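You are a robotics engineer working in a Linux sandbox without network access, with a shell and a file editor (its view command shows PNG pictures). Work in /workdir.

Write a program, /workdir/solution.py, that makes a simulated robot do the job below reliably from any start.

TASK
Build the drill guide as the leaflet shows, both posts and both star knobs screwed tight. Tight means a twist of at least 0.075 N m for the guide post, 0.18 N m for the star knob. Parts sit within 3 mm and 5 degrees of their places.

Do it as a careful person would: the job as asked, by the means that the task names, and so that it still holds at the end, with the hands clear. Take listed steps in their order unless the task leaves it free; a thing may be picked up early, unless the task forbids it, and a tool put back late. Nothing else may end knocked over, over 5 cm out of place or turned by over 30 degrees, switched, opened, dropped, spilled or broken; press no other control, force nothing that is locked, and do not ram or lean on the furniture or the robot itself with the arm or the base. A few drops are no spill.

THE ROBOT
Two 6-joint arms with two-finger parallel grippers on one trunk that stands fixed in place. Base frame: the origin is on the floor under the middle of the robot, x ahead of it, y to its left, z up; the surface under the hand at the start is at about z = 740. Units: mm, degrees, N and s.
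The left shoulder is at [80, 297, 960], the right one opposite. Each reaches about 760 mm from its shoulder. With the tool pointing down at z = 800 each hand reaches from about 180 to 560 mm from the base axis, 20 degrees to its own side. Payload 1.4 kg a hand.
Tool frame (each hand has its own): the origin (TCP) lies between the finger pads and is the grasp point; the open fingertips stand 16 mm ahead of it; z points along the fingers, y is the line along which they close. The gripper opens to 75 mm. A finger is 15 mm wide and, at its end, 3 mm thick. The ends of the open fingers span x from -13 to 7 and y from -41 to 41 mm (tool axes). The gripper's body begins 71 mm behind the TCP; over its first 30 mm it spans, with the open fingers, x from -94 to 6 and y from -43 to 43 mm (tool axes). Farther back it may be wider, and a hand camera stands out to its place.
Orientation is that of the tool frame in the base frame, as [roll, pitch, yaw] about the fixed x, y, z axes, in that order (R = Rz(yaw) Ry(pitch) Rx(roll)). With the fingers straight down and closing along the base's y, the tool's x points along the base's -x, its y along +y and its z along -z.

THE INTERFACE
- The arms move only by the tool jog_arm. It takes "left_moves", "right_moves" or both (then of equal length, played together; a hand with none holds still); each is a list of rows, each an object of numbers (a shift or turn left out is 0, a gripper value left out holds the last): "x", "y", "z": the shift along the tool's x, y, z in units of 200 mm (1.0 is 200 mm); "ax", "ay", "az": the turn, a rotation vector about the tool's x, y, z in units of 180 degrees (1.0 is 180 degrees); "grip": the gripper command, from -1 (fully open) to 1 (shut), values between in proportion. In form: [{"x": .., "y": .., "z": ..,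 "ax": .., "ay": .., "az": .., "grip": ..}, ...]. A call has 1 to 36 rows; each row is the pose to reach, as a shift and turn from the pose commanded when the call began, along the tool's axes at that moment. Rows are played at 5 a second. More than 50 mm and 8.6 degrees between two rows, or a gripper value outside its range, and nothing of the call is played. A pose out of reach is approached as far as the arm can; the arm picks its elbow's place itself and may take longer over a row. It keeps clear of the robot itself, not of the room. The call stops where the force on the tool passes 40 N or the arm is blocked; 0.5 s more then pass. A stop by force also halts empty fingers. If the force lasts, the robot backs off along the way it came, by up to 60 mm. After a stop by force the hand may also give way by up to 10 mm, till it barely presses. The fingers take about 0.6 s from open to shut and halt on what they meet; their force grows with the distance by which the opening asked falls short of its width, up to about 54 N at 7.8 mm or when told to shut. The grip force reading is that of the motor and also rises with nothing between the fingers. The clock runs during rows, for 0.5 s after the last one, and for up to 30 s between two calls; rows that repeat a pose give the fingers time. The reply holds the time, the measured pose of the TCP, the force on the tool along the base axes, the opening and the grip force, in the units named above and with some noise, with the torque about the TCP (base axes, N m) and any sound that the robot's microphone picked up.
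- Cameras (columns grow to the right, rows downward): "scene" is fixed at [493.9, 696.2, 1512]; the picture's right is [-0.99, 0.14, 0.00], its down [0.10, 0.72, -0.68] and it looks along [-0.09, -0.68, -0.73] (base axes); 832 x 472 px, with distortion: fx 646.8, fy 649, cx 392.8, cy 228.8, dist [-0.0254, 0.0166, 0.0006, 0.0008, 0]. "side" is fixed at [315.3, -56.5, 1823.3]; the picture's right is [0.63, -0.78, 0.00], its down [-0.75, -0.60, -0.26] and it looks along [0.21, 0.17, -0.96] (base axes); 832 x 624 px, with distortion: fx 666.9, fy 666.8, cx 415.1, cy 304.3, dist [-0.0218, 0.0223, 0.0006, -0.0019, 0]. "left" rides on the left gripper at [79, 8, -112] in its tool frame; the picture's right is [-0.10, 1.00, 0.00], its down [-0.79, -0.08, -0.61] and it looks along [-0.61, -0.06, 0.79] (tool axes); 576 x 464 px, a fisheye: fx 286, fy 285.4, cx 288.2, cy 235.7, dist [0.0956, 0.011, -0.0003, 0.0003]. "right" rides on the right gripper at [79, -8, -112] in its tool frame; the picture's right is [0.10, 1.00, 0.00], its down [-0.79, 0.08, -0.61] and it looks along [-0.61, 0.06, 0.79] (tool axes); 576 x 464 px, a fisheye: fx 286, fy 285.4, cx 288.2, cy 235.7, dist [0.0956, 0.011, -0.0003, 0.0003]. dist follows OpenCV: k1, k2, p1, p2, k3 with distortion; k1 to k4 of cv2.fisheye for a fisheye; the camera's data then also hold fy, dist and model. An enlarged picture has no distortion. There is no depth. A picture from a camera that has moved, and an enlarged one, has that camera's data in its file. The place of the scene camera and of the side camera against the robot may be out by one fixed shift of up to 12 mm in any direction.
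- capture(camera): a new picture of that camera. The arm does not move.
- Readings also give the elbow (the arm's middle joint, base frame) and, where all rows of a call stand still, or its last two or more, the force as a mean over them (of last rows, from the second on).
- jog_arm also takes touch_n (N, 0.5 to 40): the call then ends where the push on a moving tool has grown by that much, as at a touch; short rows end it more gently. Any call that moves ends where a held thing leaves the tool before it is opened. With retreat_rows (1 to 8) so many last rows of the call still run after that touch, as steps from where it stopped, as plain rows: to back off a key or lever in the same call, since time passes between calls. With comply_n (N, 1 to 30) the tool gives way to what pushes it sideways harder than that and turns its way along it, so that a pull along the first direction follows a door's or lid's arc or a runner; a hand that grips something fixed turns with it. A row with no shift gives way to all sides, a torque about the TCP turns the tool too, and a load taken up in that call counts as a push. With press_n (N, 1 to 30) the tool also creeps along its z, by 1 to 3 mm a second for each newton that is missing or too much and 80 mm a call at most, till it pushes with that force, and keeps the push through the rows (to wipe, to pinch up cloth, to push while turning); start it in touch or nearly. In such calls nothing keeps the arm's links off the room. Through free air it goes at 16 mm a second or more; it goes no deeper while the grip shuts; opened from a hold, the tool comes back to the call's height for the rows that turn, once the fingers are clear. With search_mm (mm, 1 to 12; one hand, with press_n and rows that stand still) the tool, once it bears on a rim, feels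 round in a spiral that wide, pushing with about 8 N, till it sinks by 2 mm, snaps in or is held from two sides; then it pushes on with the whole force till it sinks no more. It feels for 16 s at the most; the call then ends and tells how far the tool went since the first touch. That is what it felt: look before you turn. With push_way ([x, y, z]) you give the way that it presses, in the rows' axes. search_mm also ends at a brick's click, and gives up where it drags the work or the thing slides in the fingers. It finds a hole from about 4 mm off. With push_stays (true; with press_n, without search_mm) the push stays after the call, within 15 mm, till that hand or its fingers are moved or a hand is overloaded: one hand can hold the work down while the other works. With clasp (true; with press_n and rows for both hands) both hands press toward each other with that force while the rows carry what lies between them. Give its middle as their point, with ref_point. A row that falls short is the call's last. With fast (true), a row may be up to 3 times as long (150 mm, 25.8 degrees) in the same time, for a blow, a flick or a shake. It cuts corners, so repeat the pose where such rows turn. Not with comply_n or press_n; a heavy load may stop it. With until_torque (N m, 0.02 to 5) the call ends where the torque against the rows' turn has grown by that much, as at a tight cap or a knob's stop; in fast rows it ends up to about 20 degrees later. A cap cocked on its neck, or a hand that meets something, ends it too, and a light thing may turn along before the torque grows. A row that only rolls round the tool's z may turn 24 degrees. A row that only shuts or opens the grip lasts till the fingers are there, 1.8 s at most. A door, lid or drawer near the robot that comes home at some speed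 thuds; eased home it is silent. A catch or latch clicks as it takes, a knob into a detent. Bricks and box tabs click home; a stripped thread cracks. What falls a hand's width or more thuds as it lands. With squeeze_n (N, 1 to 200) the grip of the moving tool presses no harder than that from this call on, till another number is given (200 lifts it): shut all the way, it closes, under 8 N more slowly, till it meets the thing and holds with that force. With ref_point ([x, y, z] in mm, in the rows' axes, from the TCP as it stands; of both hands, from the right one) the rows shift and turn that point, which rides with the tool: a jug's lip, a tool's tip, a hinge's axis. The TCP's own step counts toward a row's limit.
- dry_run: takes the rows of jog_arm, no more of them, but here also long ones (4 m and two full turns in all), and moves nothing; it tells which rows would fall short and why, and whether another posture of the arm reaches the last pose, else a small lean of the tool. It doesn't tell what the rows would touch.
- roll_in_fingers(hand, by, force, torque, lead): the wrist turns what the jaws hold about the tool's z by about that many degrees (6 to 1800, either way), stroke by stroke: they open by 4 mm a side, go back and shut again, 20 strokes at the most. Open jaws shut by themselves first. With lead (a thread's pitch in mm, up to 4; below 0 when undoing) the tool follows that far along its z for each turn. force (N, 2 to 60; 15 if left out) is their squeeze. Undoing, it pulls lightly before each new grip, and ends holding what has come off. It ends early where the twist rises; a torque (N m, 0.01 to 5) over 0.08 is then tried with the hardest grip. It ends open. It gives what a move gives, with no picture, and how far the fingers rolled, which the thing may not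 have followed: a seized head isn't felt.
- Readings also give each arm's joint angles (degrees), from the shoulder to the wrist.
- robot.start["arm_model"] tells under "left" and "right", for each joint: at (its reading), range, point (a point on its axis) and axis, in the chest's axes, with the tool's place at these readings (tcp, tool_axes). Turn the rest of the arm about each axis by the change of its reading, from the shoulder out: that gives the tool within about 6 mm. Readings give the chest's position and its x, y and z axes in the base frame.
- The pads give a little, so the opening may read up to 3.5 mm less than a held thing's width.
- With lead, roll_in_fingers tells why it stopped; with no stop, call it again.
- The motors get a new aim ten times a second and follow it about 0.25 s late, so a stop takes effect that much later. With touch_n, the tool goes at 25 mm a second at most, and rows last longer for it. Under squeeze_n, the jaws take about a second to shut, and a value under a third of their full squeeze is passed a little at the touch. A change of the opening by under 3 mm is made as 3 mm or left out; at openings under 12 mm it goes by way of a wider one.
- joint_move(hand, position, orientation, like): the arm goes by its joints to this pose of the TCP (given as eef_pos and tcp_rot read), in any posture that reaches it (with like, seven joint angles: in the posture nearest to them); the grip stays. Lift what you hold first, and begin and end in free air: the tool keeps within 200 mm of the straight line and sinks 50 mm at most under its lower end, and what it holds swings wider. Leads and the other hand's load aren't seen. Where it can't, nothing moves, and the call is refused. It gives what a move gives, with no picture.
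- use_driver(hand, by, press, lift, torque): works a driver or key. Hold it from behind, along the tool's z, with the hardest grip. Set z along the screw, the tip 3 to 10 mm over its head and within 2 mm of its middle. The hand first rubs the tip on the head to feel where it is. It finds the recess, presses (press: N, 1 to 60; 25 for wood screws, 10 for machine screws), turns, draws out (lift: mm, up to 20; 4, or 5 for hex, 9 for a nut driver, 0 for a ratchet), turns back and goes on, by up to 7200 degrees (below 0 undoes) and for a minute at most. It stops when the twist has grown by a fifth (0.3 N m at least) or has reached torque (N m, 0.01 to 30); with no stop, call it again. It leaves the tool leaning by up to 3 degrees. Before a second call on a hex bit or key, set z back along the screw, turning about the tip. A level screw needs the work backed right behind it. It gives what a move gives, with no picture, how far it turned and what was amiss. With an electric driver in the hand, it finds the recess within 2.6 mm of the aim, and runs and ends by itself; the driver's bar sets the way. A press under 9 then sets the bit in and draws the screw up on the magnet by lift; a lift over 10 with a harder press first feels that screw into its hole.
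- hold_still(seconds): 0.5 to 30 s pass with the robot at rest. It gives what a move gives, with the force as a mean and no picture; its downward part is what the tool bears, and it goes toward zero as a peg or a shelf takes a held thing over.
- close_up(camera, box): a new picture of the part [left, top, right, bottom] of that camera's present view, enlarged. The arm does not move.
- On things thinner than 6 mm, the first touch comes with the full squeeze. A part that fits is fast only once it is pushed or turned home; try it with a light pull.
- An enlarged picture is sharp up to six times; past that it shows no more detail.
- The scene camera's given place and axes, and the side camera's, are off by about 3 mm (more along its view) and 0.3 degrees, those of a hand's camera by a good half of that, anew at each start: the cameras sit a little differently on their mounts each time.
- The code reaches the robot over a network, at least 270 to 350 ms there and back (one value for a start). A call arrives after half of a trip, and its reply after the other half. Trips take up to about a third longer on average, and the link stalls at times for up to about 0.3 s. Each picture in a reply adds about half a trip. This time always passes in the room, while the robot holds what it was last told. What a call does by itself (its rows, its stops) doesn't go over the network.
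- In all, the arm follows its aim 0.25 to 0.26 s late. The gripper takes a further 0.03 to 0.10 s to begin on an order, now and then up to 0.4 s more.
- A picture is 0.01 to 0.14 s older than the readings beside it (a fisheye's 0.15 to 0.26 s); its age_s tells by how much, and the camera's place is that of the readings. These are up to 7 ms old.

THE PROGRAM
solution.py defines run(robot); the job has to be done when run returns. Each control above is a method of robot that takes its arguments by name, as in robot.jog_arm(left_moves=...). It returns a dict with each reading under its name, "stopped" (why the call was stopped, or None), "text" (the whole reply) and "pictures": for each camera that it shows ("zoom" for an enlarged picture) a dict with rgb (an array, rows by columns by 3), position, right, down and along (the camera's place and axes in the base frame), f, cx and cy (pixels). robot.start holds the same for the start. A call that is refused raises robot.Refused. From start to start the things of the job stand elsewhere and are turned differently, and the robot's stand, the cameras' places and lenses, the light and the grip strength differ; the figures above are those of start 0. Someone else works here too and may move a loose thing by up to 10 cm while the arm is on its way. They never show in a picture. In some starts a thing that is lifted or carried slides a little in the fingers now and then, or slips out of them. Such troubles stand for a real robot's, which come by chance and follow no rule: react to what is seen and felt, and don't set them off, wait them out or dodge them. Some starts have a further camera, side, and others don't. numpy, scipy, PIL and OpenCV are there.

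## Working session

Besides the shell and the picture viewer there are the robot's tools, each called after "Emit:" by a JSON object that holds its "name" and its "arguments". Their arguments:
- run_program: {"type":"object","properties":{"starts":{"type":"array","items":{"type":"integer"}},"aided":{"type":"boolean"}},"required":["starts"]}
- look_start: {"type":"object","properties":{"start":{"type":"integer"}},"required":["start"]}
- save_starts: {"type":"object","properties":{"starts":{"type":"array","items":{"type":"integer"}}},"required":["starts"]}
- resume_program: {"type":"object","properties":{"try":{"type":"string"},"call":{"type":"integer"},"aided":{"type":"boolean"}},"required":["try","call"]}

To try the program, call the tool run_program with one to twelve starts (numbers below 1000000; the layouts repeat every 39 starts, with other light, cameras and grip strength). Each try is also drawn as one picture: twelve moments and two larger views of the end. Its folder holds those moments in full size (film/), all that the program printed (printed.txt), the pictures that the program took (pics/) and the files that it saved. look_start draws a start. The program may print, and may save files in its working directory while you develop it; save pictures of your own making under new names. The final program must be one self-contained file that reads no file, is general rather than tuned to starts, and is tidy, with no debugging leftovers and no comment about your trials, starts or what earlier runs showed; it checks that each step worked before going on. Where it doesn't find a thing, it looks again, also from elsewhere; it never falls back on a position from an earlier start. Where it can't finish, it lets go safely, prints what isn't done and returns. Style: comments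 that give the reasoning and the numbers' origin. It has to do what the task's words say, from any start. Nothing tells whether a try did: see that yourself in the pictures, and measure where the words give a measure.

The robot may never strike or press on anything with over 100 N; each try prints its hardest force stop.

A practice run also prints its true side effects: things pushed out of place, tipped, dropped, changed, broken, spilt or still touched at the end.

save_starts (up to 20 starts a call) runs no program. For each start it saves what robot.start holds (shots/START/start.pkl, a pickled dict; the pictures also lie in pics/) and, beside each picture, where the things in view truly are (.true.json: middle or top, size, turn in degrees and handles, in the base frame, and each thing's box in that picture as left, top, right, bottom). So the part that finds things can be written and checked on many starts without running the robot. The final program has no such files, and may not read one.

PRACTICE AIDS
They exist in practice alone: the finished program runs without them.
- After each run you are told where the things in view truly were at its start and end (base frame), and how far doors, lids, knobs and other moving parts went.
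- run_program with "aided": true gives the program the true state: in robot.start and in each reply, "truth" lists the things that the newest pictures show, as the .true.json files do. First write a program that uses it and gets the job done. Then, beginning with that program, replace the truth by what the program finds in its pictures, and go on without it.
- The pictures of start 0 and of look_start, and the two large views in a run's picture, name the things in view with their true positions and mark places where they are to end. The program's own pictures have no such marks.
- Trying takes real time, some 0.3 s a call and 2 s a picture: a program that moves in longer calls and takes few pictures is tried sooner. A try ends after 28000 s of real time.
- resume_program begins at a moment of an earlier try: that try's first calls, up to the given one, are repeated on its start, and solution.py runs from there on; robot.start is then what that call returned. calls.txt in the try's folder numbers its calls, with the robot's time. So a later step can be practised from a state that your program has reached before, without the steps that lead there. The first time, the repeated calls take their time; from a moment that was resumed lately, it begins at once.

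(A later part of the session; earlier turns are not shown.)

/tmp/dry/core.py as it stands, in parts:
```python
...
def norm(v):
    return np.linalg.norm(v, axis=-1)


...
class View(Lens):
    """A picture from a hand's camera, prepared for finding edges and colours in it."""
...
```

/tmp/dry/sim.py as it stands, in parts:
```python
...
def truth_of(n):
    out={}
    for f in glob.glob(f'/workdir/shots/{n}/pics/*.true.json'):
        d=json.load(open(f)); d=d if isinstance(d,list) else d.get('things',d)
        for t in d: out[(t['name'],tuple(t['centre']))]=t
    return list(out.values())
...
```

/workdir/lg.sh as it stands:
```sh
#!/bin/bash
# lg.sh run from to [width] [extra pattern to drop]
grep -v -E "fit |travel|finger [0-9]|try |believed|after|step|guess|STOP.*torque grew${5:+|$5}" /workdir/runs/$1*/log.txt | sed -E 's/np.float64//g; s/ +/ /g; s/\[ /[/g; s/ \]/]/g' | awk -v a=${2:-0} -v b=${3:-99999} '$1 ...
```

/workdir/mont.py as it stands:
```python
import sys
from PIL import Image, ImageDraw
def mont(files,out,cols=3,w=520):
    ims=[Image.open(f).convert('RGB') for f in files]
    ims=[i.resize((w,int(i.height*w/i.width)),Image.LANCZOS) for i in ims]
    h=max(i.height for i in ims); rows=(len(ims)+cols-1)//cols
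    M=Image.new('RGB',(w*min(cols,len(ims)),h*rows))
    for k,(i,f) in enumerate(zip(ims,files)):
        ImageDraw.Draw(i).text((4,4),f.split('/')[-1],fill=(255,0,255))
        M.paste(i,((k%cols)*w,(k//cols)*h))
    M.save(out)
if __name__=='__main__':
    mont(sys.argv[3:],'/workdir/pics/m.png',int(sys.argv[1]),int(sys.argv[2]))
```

```bash
cd /workdir; awk '$1>=563 && $1<=568' runs/029_start8/log.txt | grep -v TRUTH | cut -c1-150; ls runs/029_start8/ov | awk -F_ '$1>=565 && $1<=567'; python3 mont.py 2 560 runs/029_start8/ov/0566* runs/029_start8/ov/0567* runs/029_start8/ov/0486* runs/029_start8/ov/0487*
```

```text
563   953     step 2.4 0.50 2.65
563   953   hover [-0.55  0.01 73.25] [ 0.11  0.11 -0.1 ] F [ 0.9  1.2 -2.6] gap 9.2
564   958   lower 60 [  3.7    0.3  -52.    -0.25  -0.53   0.35] [ 1.03  1.83 -1.11]
565   961   lower 29.17 [-0.5   0.   -6.1   0.18 -0.18  0.03] [0.01 0.52 3.68]
565   961   down [-0.95 -3.44 15.06] [-0.53  0.21  0.45] F [0.01 0.52 3.68] gap 9.2
566   961   fit right base sup 0.79 n 138 sur 0.5 col 0.98 True
566   961   fit right post sup 0.18 n 96 sur 1.1 col 1.00 False
566   961   fit right post sup 0.61 n 107 sur 0.8 col 1.00 True
566   961   fit right carriage sup 0.19 n 439 sur 1.8 col 0.18 False
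566   961   fit right carriage sup 0.20 n 357 sur 1.9 col 0.25 DOUBT4False
566   961   fit right carriage sup 0.11 n 377 sur 2.3 col 0.85 DOUBT12False
567   961   fit left base sup 0.81 n 86 sur 0.6 col 0.90 True
567   961   fit left post sup 0.45 n 189 sur 0.3 col 1.00 True
567   961   fit left post sup 0.78 n 148 sur 1.0 col 1.00 True
567   961   fit left carriage sup 0.11 n 364 sur 0.3 col 0.09 False
567   961   fit left carriage sup 0.17 n 345 sur 2.2 col 0.23 DOUBT4False
567   961   fit left carriage sup 0.17 n 274 sur 2.2 col 0.39 DOUBT12False
567   961   checked [  4.03 -31.52 -47.11] [-0.65 -0.    0.38] F [0.01 0.52 3.68] gap 9.2
567   961   STUCK -47.11
568   966 FAILED the carriage would not go in
568   966 travel right 1 1 [ 334.1    12.49 1109.83] 18
0566_r4.jpg
0567_l5.jpg
```

View /workdir/pics/m.png

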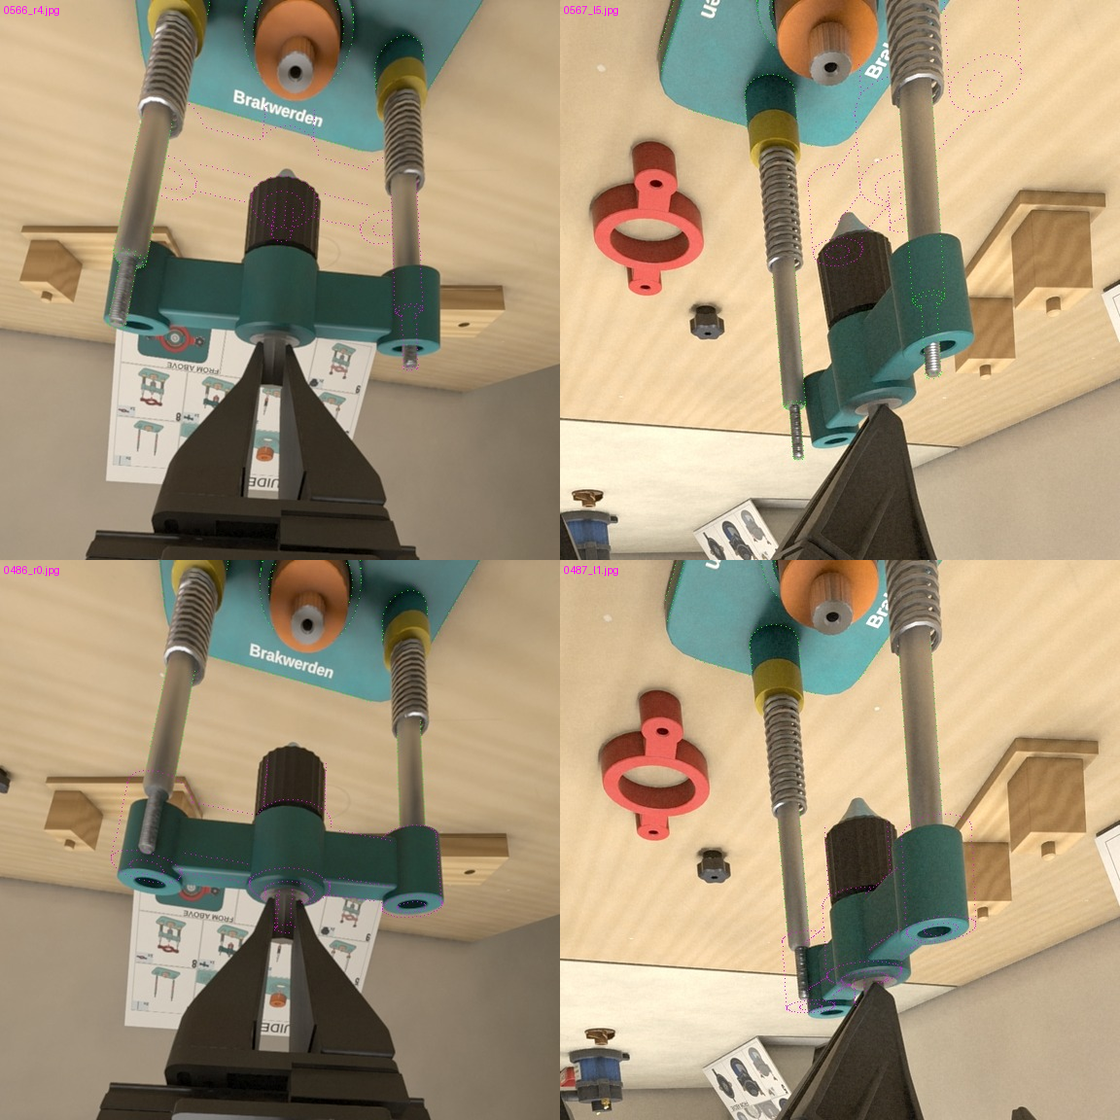

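```bash
cd /workdir; awk '$1>=459 && $1<=487' runs/029_start8/log.txt | grep -E "carriage|closed|lifted|seen|hover|down" | cut -c1-150; python3 mont.py 3 400 runs/029_start8/ov/0462* runs/029_start8/ov/0464* runs/029_start8/ov/0466* runs/029_start8/ov/0468* runs/029_start8/ov/0469* runs/029_start8/ov/0470* runs/029_start8/ov/0471*
```

```text
459   811    carriage believed [ 609.74 -135.74  805.73] foot 753.7 lean 0.0 true [ 618. -122.  806.] [754. 858.] 0 -80.0
460   813 closed 9.9 56.5 [-0.42  0.47  0.39]
462   815   fit right carriage sup 0.30 n 644 sur 0.8 col 0.77 False
462   815   fit right carriage sup 0.30 n 644 sur 0.8 col 0.77 DOUBT4False
462   815   fit right carriage sup 0.30 n 644 sur 0.8 col 0.77 DOUBT12False
462   815 lifted 9.2 [ 2.27  0.87 -4.98] [-0.45 -0.62 -0.62 -0.   -0.05  0.01]
462   815    carriage believed [ 601.41 -138.52  843.18] foot 791.2 lean 2.1 true [ 609. -124.  841.] [788. 894.] 2 -72.0
464   819   fit right carriage sup 0.32 n 569 sur 0.6 col 0.77 False
464   819   fit right carriage sup 0.32 n 569 sur 0.5 col 0.77 DOUBT4False
464   819   fit right carriage sup 0.32 n 569 sur 0.5 col 0.77 DOUBT12False
466   825   fit left carriage sup 0.35 n 463 sur 0.7 col 0.60 False
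466   825   fit left carriage sup 0.35 n 463 sur 0.5 col 0.60 DOUBT4False
466   825   fit left carriage sup 0.35 n 463 sur 0.4 col 0.60 DOUBT12False
468   827   fit right carriage sup 0.29 n 468 sur 1.5 col 0.83 False
468   827   fit right carriage sup 0.30 n 464 sur 1.2 col 0.82 DOUBT3False
469   827   fit right carriage sup 0.47 n 489 sur 2.6 col 0.95 True
470   827   fit left carriage sup 0.30 n 969 sur 1.1 col 0.59 False
470   827   fit left carriage sup 0.42 n 942 sur 1.0 col 0.62 DOUBT3False
471   827   fit left carriage sup 0.51 n 567 sur 5.1 col 0.67 True
471   827   seen [ -2.1    4.24 106.88] [0.04 0.22 1.68] F [ 2.5  2.9 -2.5] gap 9.2
474   834   hover [-1.58 -0.59 99.71] [-0.15  0.17 -0.45] F [-3.7 -6.  -7.3] gap 9.2
475   836   down [ 0.46 -1.33 82.02] [-0.09  0.1  -0.02] F [ 0.7   1.37 -1.87] gap 9.2
475   836   seen [ 0.46 -1.33 82.02] [-0.09  0.1  -0.02] F [ 0.7   1.37 -1.87] gap 9.2
484   848   hover [-0.45 -0.05 72.55] [ 0.1   0.14 -0.09] F [ 2.3  1.7 -2.6] gap 9.2
485   852   down [-2.17 -5.49 67.28] [-1.32  0.25 -0.33] F [-0.6   1.53  3.39] gap 9.2
486   852   fit right carriage sup 0.29 n 563 sur 1.7 col 0.70 False
486   852   fit right carriage sup 0.27 n 567 sur 0.8 col 0.71 DOUBT4False
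486   852   fit right carriage sup 0.27 n 566 sur 0.7 col 0.71 DOUBT12False
487   852   fit left carriage sup 0.20 n 535 sur 2.5 col 0.59 False
487   852   fit left carriage sup 0.22 n 522 sur 1.2 col 0.61 DOUBT4False
487   852   fit left carriage sup 0.22 n 521 sur 0.5 col 0.60 DOUBT12False
```

View /workdir/pics/m.png

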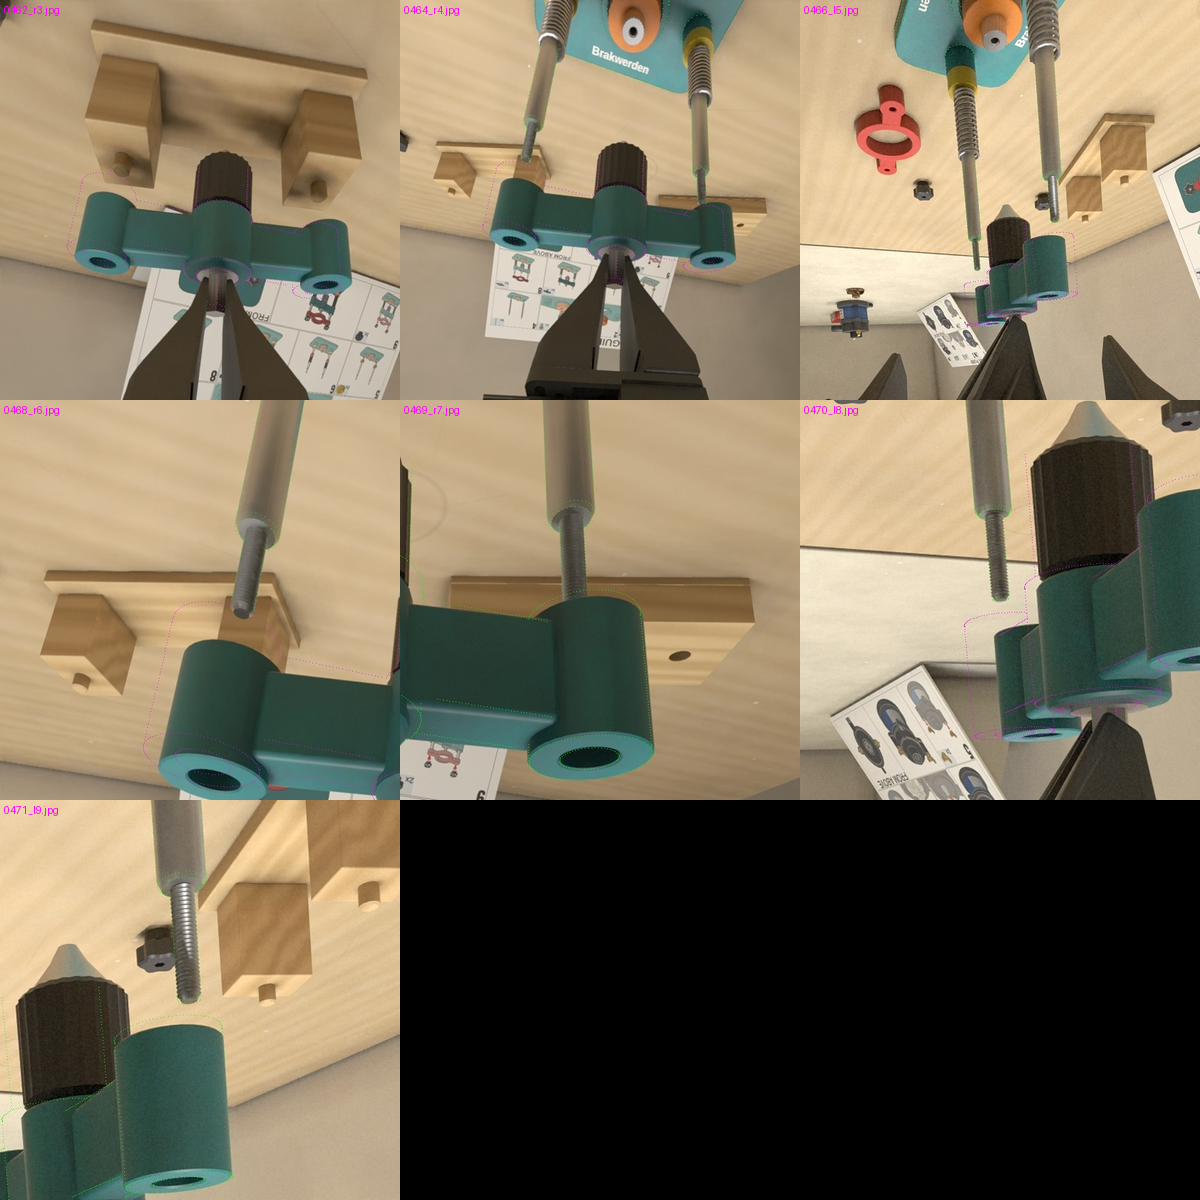

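```bash
cd /workdir; cat dev/idstat.py; grep -E "believed" runs/029_start11/log.txt | grep -E "spring" | cut -c1-140 | head -20; grep -E "TRUTH moved spring" runs/029_start11/log.txt | head -5;  ./lg.sh 029_start11 0 9999 150 | awk '/===== spring/{f=1} f' | grep -E "=====|plan|FAILED|TRUTH" | head -20
```

```text
import re,glob,sys,collections,numpy as np
T=collections.defaultdict(list);F=collections.defaultdict(list)
for f in glob.glob('/workdir/runs/02[6-9]_*/log.txt'):
    best={}
    for l in open(f):
        m=re.match(r'\s*(\d+)\s+\d+\s+try (\w+) .* ([\d.-]+)$',l)
        if m: k=(m[1],m[2]); best[k]=max(best.get(k,0),float(m[3]))
        m=re.match(r'\s*(\d+)\s+\d+\s+(\w+) believed \[(.*?)\].*true \[(.*?)\]',l)
        if m and (m[1],m[2]) in best:
            a,b=(np.array(x.split(),float) for x in (m[3],m[4])); (T if np.linalg.norm(a-b)<40 else F)[m[2]].append(best.pop((m[1],m[2])))
for k in T: print(k,'true',np.percentile(T[k],[0,10,50]).round(2),len(T[k]),'false',sorted(F[k]))
 13     2    spring believed [401.28 204.5  767.49] foot 740.0 lean 0.0 true [386. 207. 767.] [740. 795.] 0 -78.0
 14     2    spring believed [376.52 245.5  767.5 ] foot 740.0 lean 0.0 true [361. 247. 767.] [740. 795.] 0 -69.0
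 23    15    spring believed [389.05 206.71 767.5 ] foot 740.0 lean 0.0 true [386. 207. 767.] [740. 795.] 0 -78.0
 24    15    spring believed [361.61 244.7  767.5 ] foot 740.0 lean 0.0 true [361. 247. 767.] [740. 795.] 0 -69.0
245   392    spring believed [784.36 -43.   767.5 ] foot 740.0 lean 0.0 true [386. 207. 767.] [740. 795.] 0 -78.0
438   739    spring believed [367.36 239.36 767.42] foot 739.9 lean 0.0 true [361. 247. 767.] [740. 795.] 0 -69.0
441   744    spring believed [366.78 238.98 810.5 ] foot 783.0 lean 1.8 true [360. 246. 810.] [783. 838.] 0 -69.0
335   593    TRUTH moved spring [427. 210. 749.] tilt 90 yaw 55.0
461   778    TRUTH moved spring [359. -58. 807.] tilt 0 yaw -94.0
421 716 ===== spring
421 716 plan spring left -1.19 (150, 28, None)
461 778 TRUTH moved spring [359. -58. 807.] tilt 0 yaw -94.0
464 779 ===== spring
464 779 FAILED no hand can bring a spring to its place
464 779 FAILED no hand can bring a spring to its place
464 779 FAILED no hand can bring a spring to its place
464 779 FAILED no hand can bring a spring to its place
464 779 FAILED no hand can bring a spring to its place
464 779 FAILED no hand can bring a spring to its place
464 779 FAILED no hand can bring a spring to its place
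464 779 FAILED no hand can bring a spring to its place
```

View /workdir/start0/pics/000_scene.png

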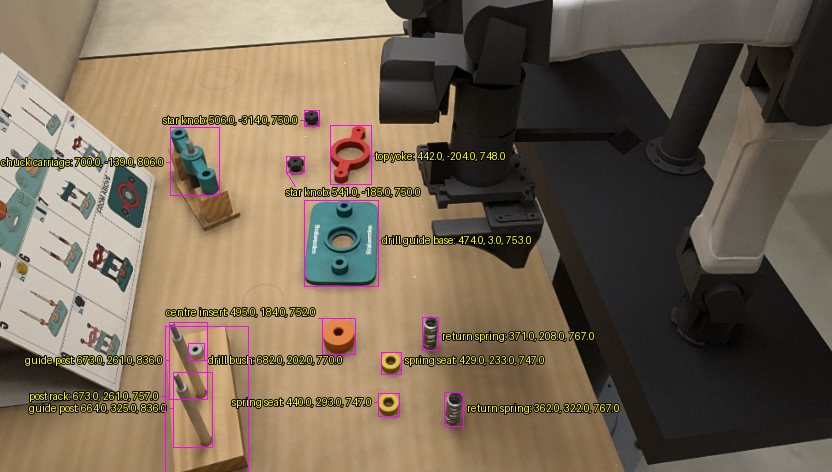

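```bash
cd /workdir; grep -E "bush|FAILED|STUCK|RUBS|down|checked|hover|lifted|closed" runs/029_start4/log.txt | grep -v -E "fit |try " | awk '$1>70 && $1<290' | sed -E 's/ +/ /g' | cut -c1-150 | head -70
```

```text
 75 96 closed 42.5 33.9 [ 0.5 -0.29 0.95]
 77 98 lifted 42.5 [ 0.02 0.25 -1.99] [-0.29 0.01 -0.38 0.22 -0.04 0.18]
 90 118 hover [-0.36 -0.83 13.13] [-0.01 -0.29 0.35] F [0.3 0.8 0.7] gap 42.5
 91 121 down [-0.32 -0.6 -1.23] [-0.04 0. 0.28] F [-0.62 0.63 4.12] gap 42.5
 93 121 checked [ 0.03 -0.41 0.1 ] [ 0.58 -1.41 0.61] F [-0.62 0.63 4.12] gap 42.5
 97 126 ===== bush
 97 126 plan bush left -13.49 (110, 52, None)
108 143 bush believed [671.29 108.24 770.13] foot 754.1 lean 0.0 true [680. 116. 770.] [754. 786.] 0 -106.0
109 145 closed 17.1 35.4 [-0.54 0.27 1.17]
111 148 lifted 17.1 [ 0.35 0.25 -2.26] [-0.98 -0.06 0.36 0.09 -0.25 -0.12]
111 148 bush believed [672.29 108. 811.5 ] foot 795.5 lean 0.4 true [680. 116. 810.] [794. 826.] 0 -106.0
112 151 FAILED the bush slipped out of the fingers
118 159 bush believed [582.39 21.83 751.36] foot 748.7 lean 80.4 true [593. 29. 748.] [733. 764.] 81 -101.0
118 159 plan bush left -84.0 (270, 114, 25)
118 159 plan bush left -82.53 (270, 114, 25)
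118 159 plan bush left -80.73 (270, 114, 25)
118 159 plan bush left -82.13 (270, 114, 25)
118 159 plan bush left -83.71 (270, 114, 25)
118 159 plan bush right -115.95 (270, 132, 25)
118 159 plan bush right -114.11 (270, 132, 25)
118 159 plan bush right -112.14 (270, 132, 25)
118 159 plan bush right -114.7 (270, 132, 25)
135 186 bush believed [582.18 21.6 750.35] foot 747.7 lean 80.4 true [593. 29. 748.] [733. 764.] 81 -101.0
136 188 closed 18.0 36.2 [ 1.9 -1.01 0.87]
138 190 lifted 18.0 [ 1.84 -0.85 -1.97] [ 0.87 0.19 1.21 1.24 -0.36 -0.25]
138 190 bush believed [582.36 21.69 791.86] foot 789.0 lean 79.6 true [592. 29. 790.] [774. 805.] 81 -102.0
143 200 TRUTH moved bush [368. 326. 748.] tilt 81 yaw -83.0
145 202 bush believed [360.65 320.19 746.57] foot 746.8 lean 90.7 true [368. 326. 748.] [733. 764.] 81 -83.0
145 202 plan bush left -43.05 (270, 84, 25)
145 202 plan bush left -40.08 (270, 78, 25)
145 202 plan bush left -22.15 (270, 66, 25)
145 202 plan bush left -23.02 (270, 66, 25)
145 202 plan bush left -24.31 (270, 66, 25)
145 202 plan bush left -27.61 (270, 66, 25)
145 202 plan bush left -142.78 (270, 144, 25)
155 217 bush believed [358.21 322.19 748.65] foot 748.9 lean 91.0 true [368. 326. 748.] [733. 764.] 81 -83.0
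156 219 closed 18.0 35.1 [2.96 0.44 1.26]
158 221 lifted 18.0 [ 2.14 0.45 -2.25] [-1.25 0.18 -0.89 -0. -1.42 0.57]
158 221 bush believed [358.51 321. 787.77] foot 787.6 lean 89.4 true [368. 324. 787.] [772. 803.] 80 -83.0
165 231 bush believed [357.64 312.21 749.61] foot 749.5 lean 89.7 true [367. 322. 748.] [733. 764.] 81 -84.0
165 231 plan bush left -43.27 (270, 84, 25)
165 231 plan bush left -41.11 (270, 78, 25)
165 231 plan bush left -22.1 (270, 66, 25)
165 231 plan bush left -23.02 (270, 66, 25)
165 231 plan bush left -24.3 (270, 66, 25)
165 231 plan bush left -27.59 (270, 66, 25)
165 231 plan bush left -143.03 (270, 144, 25)
173 241 bush believed [357.98 323.27 751.9 ] foot 751.5 lean 88.5 true [367. 322. 748.] [733. 764.] 81 -84.0
174 244 TRUTH moved bush [366. 326. 749.] tilt 80 yaw -89.0
174 244 closed 17.4 35.1 [-1.12 -0.03 1.67]
176 246 lifted 17.4 [ 0.53 0.28 -1.92] [-0.41 0.36 2.27 -0.05 -1.89 0.67]
176 246 bush believed [358.41 323.49 791.55] foot 790.7 lean 86.8 true [368. 326. 789.] [775. 804.] 80 -89.0
183 255 bush believed [354.38 319.34 750.05] foot 749.5 lean 88.2 true [362. 319. 748.] [733. 764.] 81 -86.0
183 255 plan bush left -21.65 (270, 60, 25)
193 266 FAILED the bush is no longer where it was
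197 268 plan bush left -22.26 (270, 60, 25)
210 285 bush believed [355.03 317.73 748.79] foot 748.2 lean 87.9 true [362. 319. 748.] [733. 764.] 81 -86.0
211 288 closed 18.0 35.5 [-1.25 -0.18 0.56]
213 290 lifted 18.0 [ 3.83 0.38 -1.64] [-1.04 0.08 0.04 -0.06 -0.96 0.26]
213 290 bush believed [356.05 317.32 790.82] foot 790.0 lean 87.1 true [364. 319. 790.] [775. 806.] 80 -85.0
225 312 hover [ 0.78 -0.15 22.29] [ 0.06 -0.07 0.15] F [-1. 0.9 1.1] gap 18.0
227 317 down [ 0.82 -4.62 4.1 ] [-1.63 -0.09 0.1 ] F [-6.94 5.14 9.4 ] gap 18.0
229 317 RUBS 4.43
233 321 checked [ 0.34 -2.17 4.36] [-1.44 -0. 0.06] F [-8.2 5.61 13.04] gap 18.0
233 321 STUCK 4.36
245 337 hover [ 0.46 0.19 21.96] [-0.19 -0.16 -0.05] F [ 1.2 -1.6 -1.6] gap 18.0
247 342 down [ 0.8 -4.41 3.87] [-2.02 -0.18 0.01] F [-6.7 4.82 9.18] gap 18.0
249 342 RUBS 4.5
253 346 checked [ 0.21 -2.98 4.27] [-1.85 -0.06 0.12] F [-8.1 5.98 13.43] gap 18.0
253 346 STUCK 4.27
```

```bash
cd /workdir; cat > dev/heldstat.py <<'E'
import re,glob,sys,collections,numpy as np
R=collections.defaultdict(list)
for f in sorted(glob.glob('/workdir/runs/%s_*/log.txt'%sys.argv[1])):
    kind=None; rec=None
    for l in open(f):
        w=l.split()
        if len(w)<3: continue
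        if w[2]=='=====': kind=w[3]
        if w[2]=='closed' and kind: rec=[]
        if rec is not None and w[2]=='fit' and w[4]==kind: rec.append('%s%s%s'%(w[3][0], w[6][2:], '' if w[-1]=='True' else ('+' if w[-1].endswith('ok') else '-')))
        if rec is not None and w[2]=='seen': R[kind].append(f.split('start')[1].split('/')[0]+':'+' '.join(rec)); rec=None
for k in R:
    print(k); print('  '+' | '.join(R[k])[:1100])
E
python3 dev/heldstat.py 029; python3 - <<'E'
import sys; sys.path.insert(0,'/workdir/dev')
from sim import *
import collections
B=collections.defaultdict(list)
for n in range(39):
    for t in truth_of(n):
        B[t['name']].append(t)
for k,v in B.items():
    c=np.array([t['centre'] for t in v]); print(k,len(v),c.min(0),c.max(0),v[0]['size'] if 'size' in v[0] else '')
E
```

```text
insert
  0:r62 r74 l52 | 1:l70 l67 r68 l70 r62 | 10:l70 l67 r22- r29- r27- l74 r23- r23- | 11:l68 l63 r59 l65 r65 | 12:l67 l63 r21- r21- r16- l68 r23- r25- | 14:l70 l66 r66 l71 r64 | 2:l63 l62 r56 l67 r60 | 4:l64 l64 r64 l66 r64 | 8:l68 l66 r64 l71 r65
bush
  0:l87 l72 r84 l81 r89 | 1:l65 l75 r75 l78 r89 | 11:l68 l81 r76 l76 r91 | 14:l64 l78 r75 l78 r88 | 2:l71 l81 r83 l81 r83 | 4:l68 l37- r61 l67 r52 | 8:l66 l81 r72 l78 r88
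post
  0:l71 l75 r79 l80 r87 | 0:l71 l75 r58 l79 r77 | 1:l72 l75 r87 l85 r85 | 1:l75 l79 r72 l83 r84 | 11:l72 l78 r87 l80 r86 | 11:l74 l76 r68 l84 r83 | 14:l74 l77 r87 l86 r88 | 14:l72 l78 r69 l83 r84 | 2:l73 l74 r80 l83 r85 | 2:l71 l77 r64 l84 r82 | 8:l73 l79 r82 l83 r86 | 8:l74 l77 r72 l81 r81
seat
  0:l76 l65 r57 l74 r67 | 0:l74 l64 r70 l71 r71 | 1:l75 l68 r62 l71 r83 | 1:l82 l73 r59 l76 r80 | 11:l77 l68 r63 l78 r76 | 11:l74 l58 r62 l71 r68 | 14:l73 l69 r66 l72 r84 | 14:l72 l66 r63 l71 r75 | 2:l76 l68 r81 l76 r88 | 2:l75 l64 r77 l69 r75 | 8:l72 l67 r74 l74 r82 | 8:l75 l68 r71 l71 r72
spring
  0:l72 l77 r49 l66 r43 | 0:l70 l78 r30- l93 r26- | 1:l73 l77 r37- r47- r48- l78 r37- | 1:l61 l77 r26- l82 r32- | 11:l83 l83 r39- r44- l85 r44 | 14:l81 l75 r42 l86 r41 | 14:l71 l80 r29- l93 r33- | 2:l80 l75 r30- l76 r39- | 2:l62 l67 r28- l71 r16- | 8:l61 l77 r32- l78 r38- | 8:l70 l81 r30- l89 r23-
carriage
  0:r62 r66 l48 r69 r66 l49 l47 | 1:r68 r71 l51 r66 r72 l60 l49 | 14:r71 r76 l54 r72 r73 l54 l50 | 2:r69 r71 l43 r67 r72 l51 l36- l52+ | 8:r30- r30- r30- r32- r32- r32- l35- l35- l35- r29- r30- r47 l30- l42- l51
yoke
  0:r80 r79 l32- l65+ r58 r59 l80 l70 | 1:r76 r71 l70 r75 r77 l82 l70 | 14:r78 r77 l70 r82 r74 l85 l69 | 2:r76 r73 l67 r81 r71 l82 l69
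knob
  0:r74 r70 l64 r71 l61 | 0:r72 r65 l50 r68 l63 | 1:r73 r68 l64 r68 l68 | 1:r68 r65 l61 r66 l60 | 14:r75 r69 l59 r69 l52 | 14:r72 r62 l60 r61 l62 | 2:r75 r71 l58 r72 l62 | 2:r66 r65 l55 r64 l55
drill guide base 39 [398. -98. 753.] [502. 146. 753.] [170.0, 110.0, 26.0]
centre insert 39 [347.  14. 752.] [570. 288. 752.] [44.0, 43.0, 24.0]
drill bush 39 [565.  18. 770.] [698. 260. 770.] [19.0, 18.0, 32.0]
spring seat 78 [356.  69. 747.] [622. 386. 747.] [26.0, 25.0, 14.0]
return spring 78 [298.  80. 767.] [603. 367. 767.] [20.0, 19.0, 55.0]
chuck carriage 39 [ 557. -277.  806.] [700.  10. 806.] [147.0, 36.0, 104.0]
top yoke 39 [ 332. -292.  748.] [523. -98. 748.] [145.0, 70.0, 16.0]
guide post 78 [566.  75. 836.] [714. 382. 836.] [12.0, 12.0, 181.0]
star knob 78 [ 299. -416.  750.] [ 628. -137.  750.] [29.0, 25.0, 20.0]
post rack 30 [566.  75. 757.] [688. 319. 757.] [190.0, 80.0, 34.0]
carriage rest 25 [ 557. -277.  776.] [669.  10. 776.] [160.0, 64.0, 72.0]
```

```bash
cd /workdir; ls runs/029_start11/pics | head -8; cat > dev/tint1.py <<'E'
from dbg import *
import glob,json
tiles=[]
for s,k in ((11,3),(13,2),(0,3),(4,2),(10,3),(12,2)):
    fs=[f for f in sorted(glob.glob(f'/workdir/runs/029_start{s}/pics/*.png')) if f.endswith(('left.png','right.png')) and '000_' not in f]
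    f=fs[k]; rgb=cv2.imread(f)[...,::-1].copy()
    v=View(dict(rgb=rgb,f=286,cx=288,cy=235),None)
    tt=np.median(v.tint[60:200,160:420],(0,1)); d=v.tint-tt
    m=np.zeros_like(rgb); n=norm(d)
    m[n>0.12]=(0,0,160); m[n>0.18]=(0,160,0); m[n>0.25]=(255,255,255)
    print(s,f[-20:],tt)
    tiles.append(np.hstack([rgb,m]))
img=np.vstack([np.hstack(tiles[i:i+2]) for i in (0,2,4)])
cv2.imwrite('/workdir/pics/m.png',cv2.resize(img[...,::-1],None,fx=0.6,fy=0.6,interpolation=cv2.INTER_AREA))
E
cd dev; python3 tint1.py
```

```text
000_left.json
000_left.png
000_right.json
000_right.png
000_scene.json
000_scene.png
000_side.json
000_side.png
11 11/pics/045_left.png [ 0.18 -0.32]
13 3/pics/029_right.png [ 0.1  -0.27]
0 t0/pics/028_left.png [ 0.14 -0.27]
4 4/pics/026_right.png [ 0.18 -0.32]
10 10/pics/044_left.png [ 0.23 -0.37]
12 2/pics/029_right.png [ 0.19 -0.32]
```

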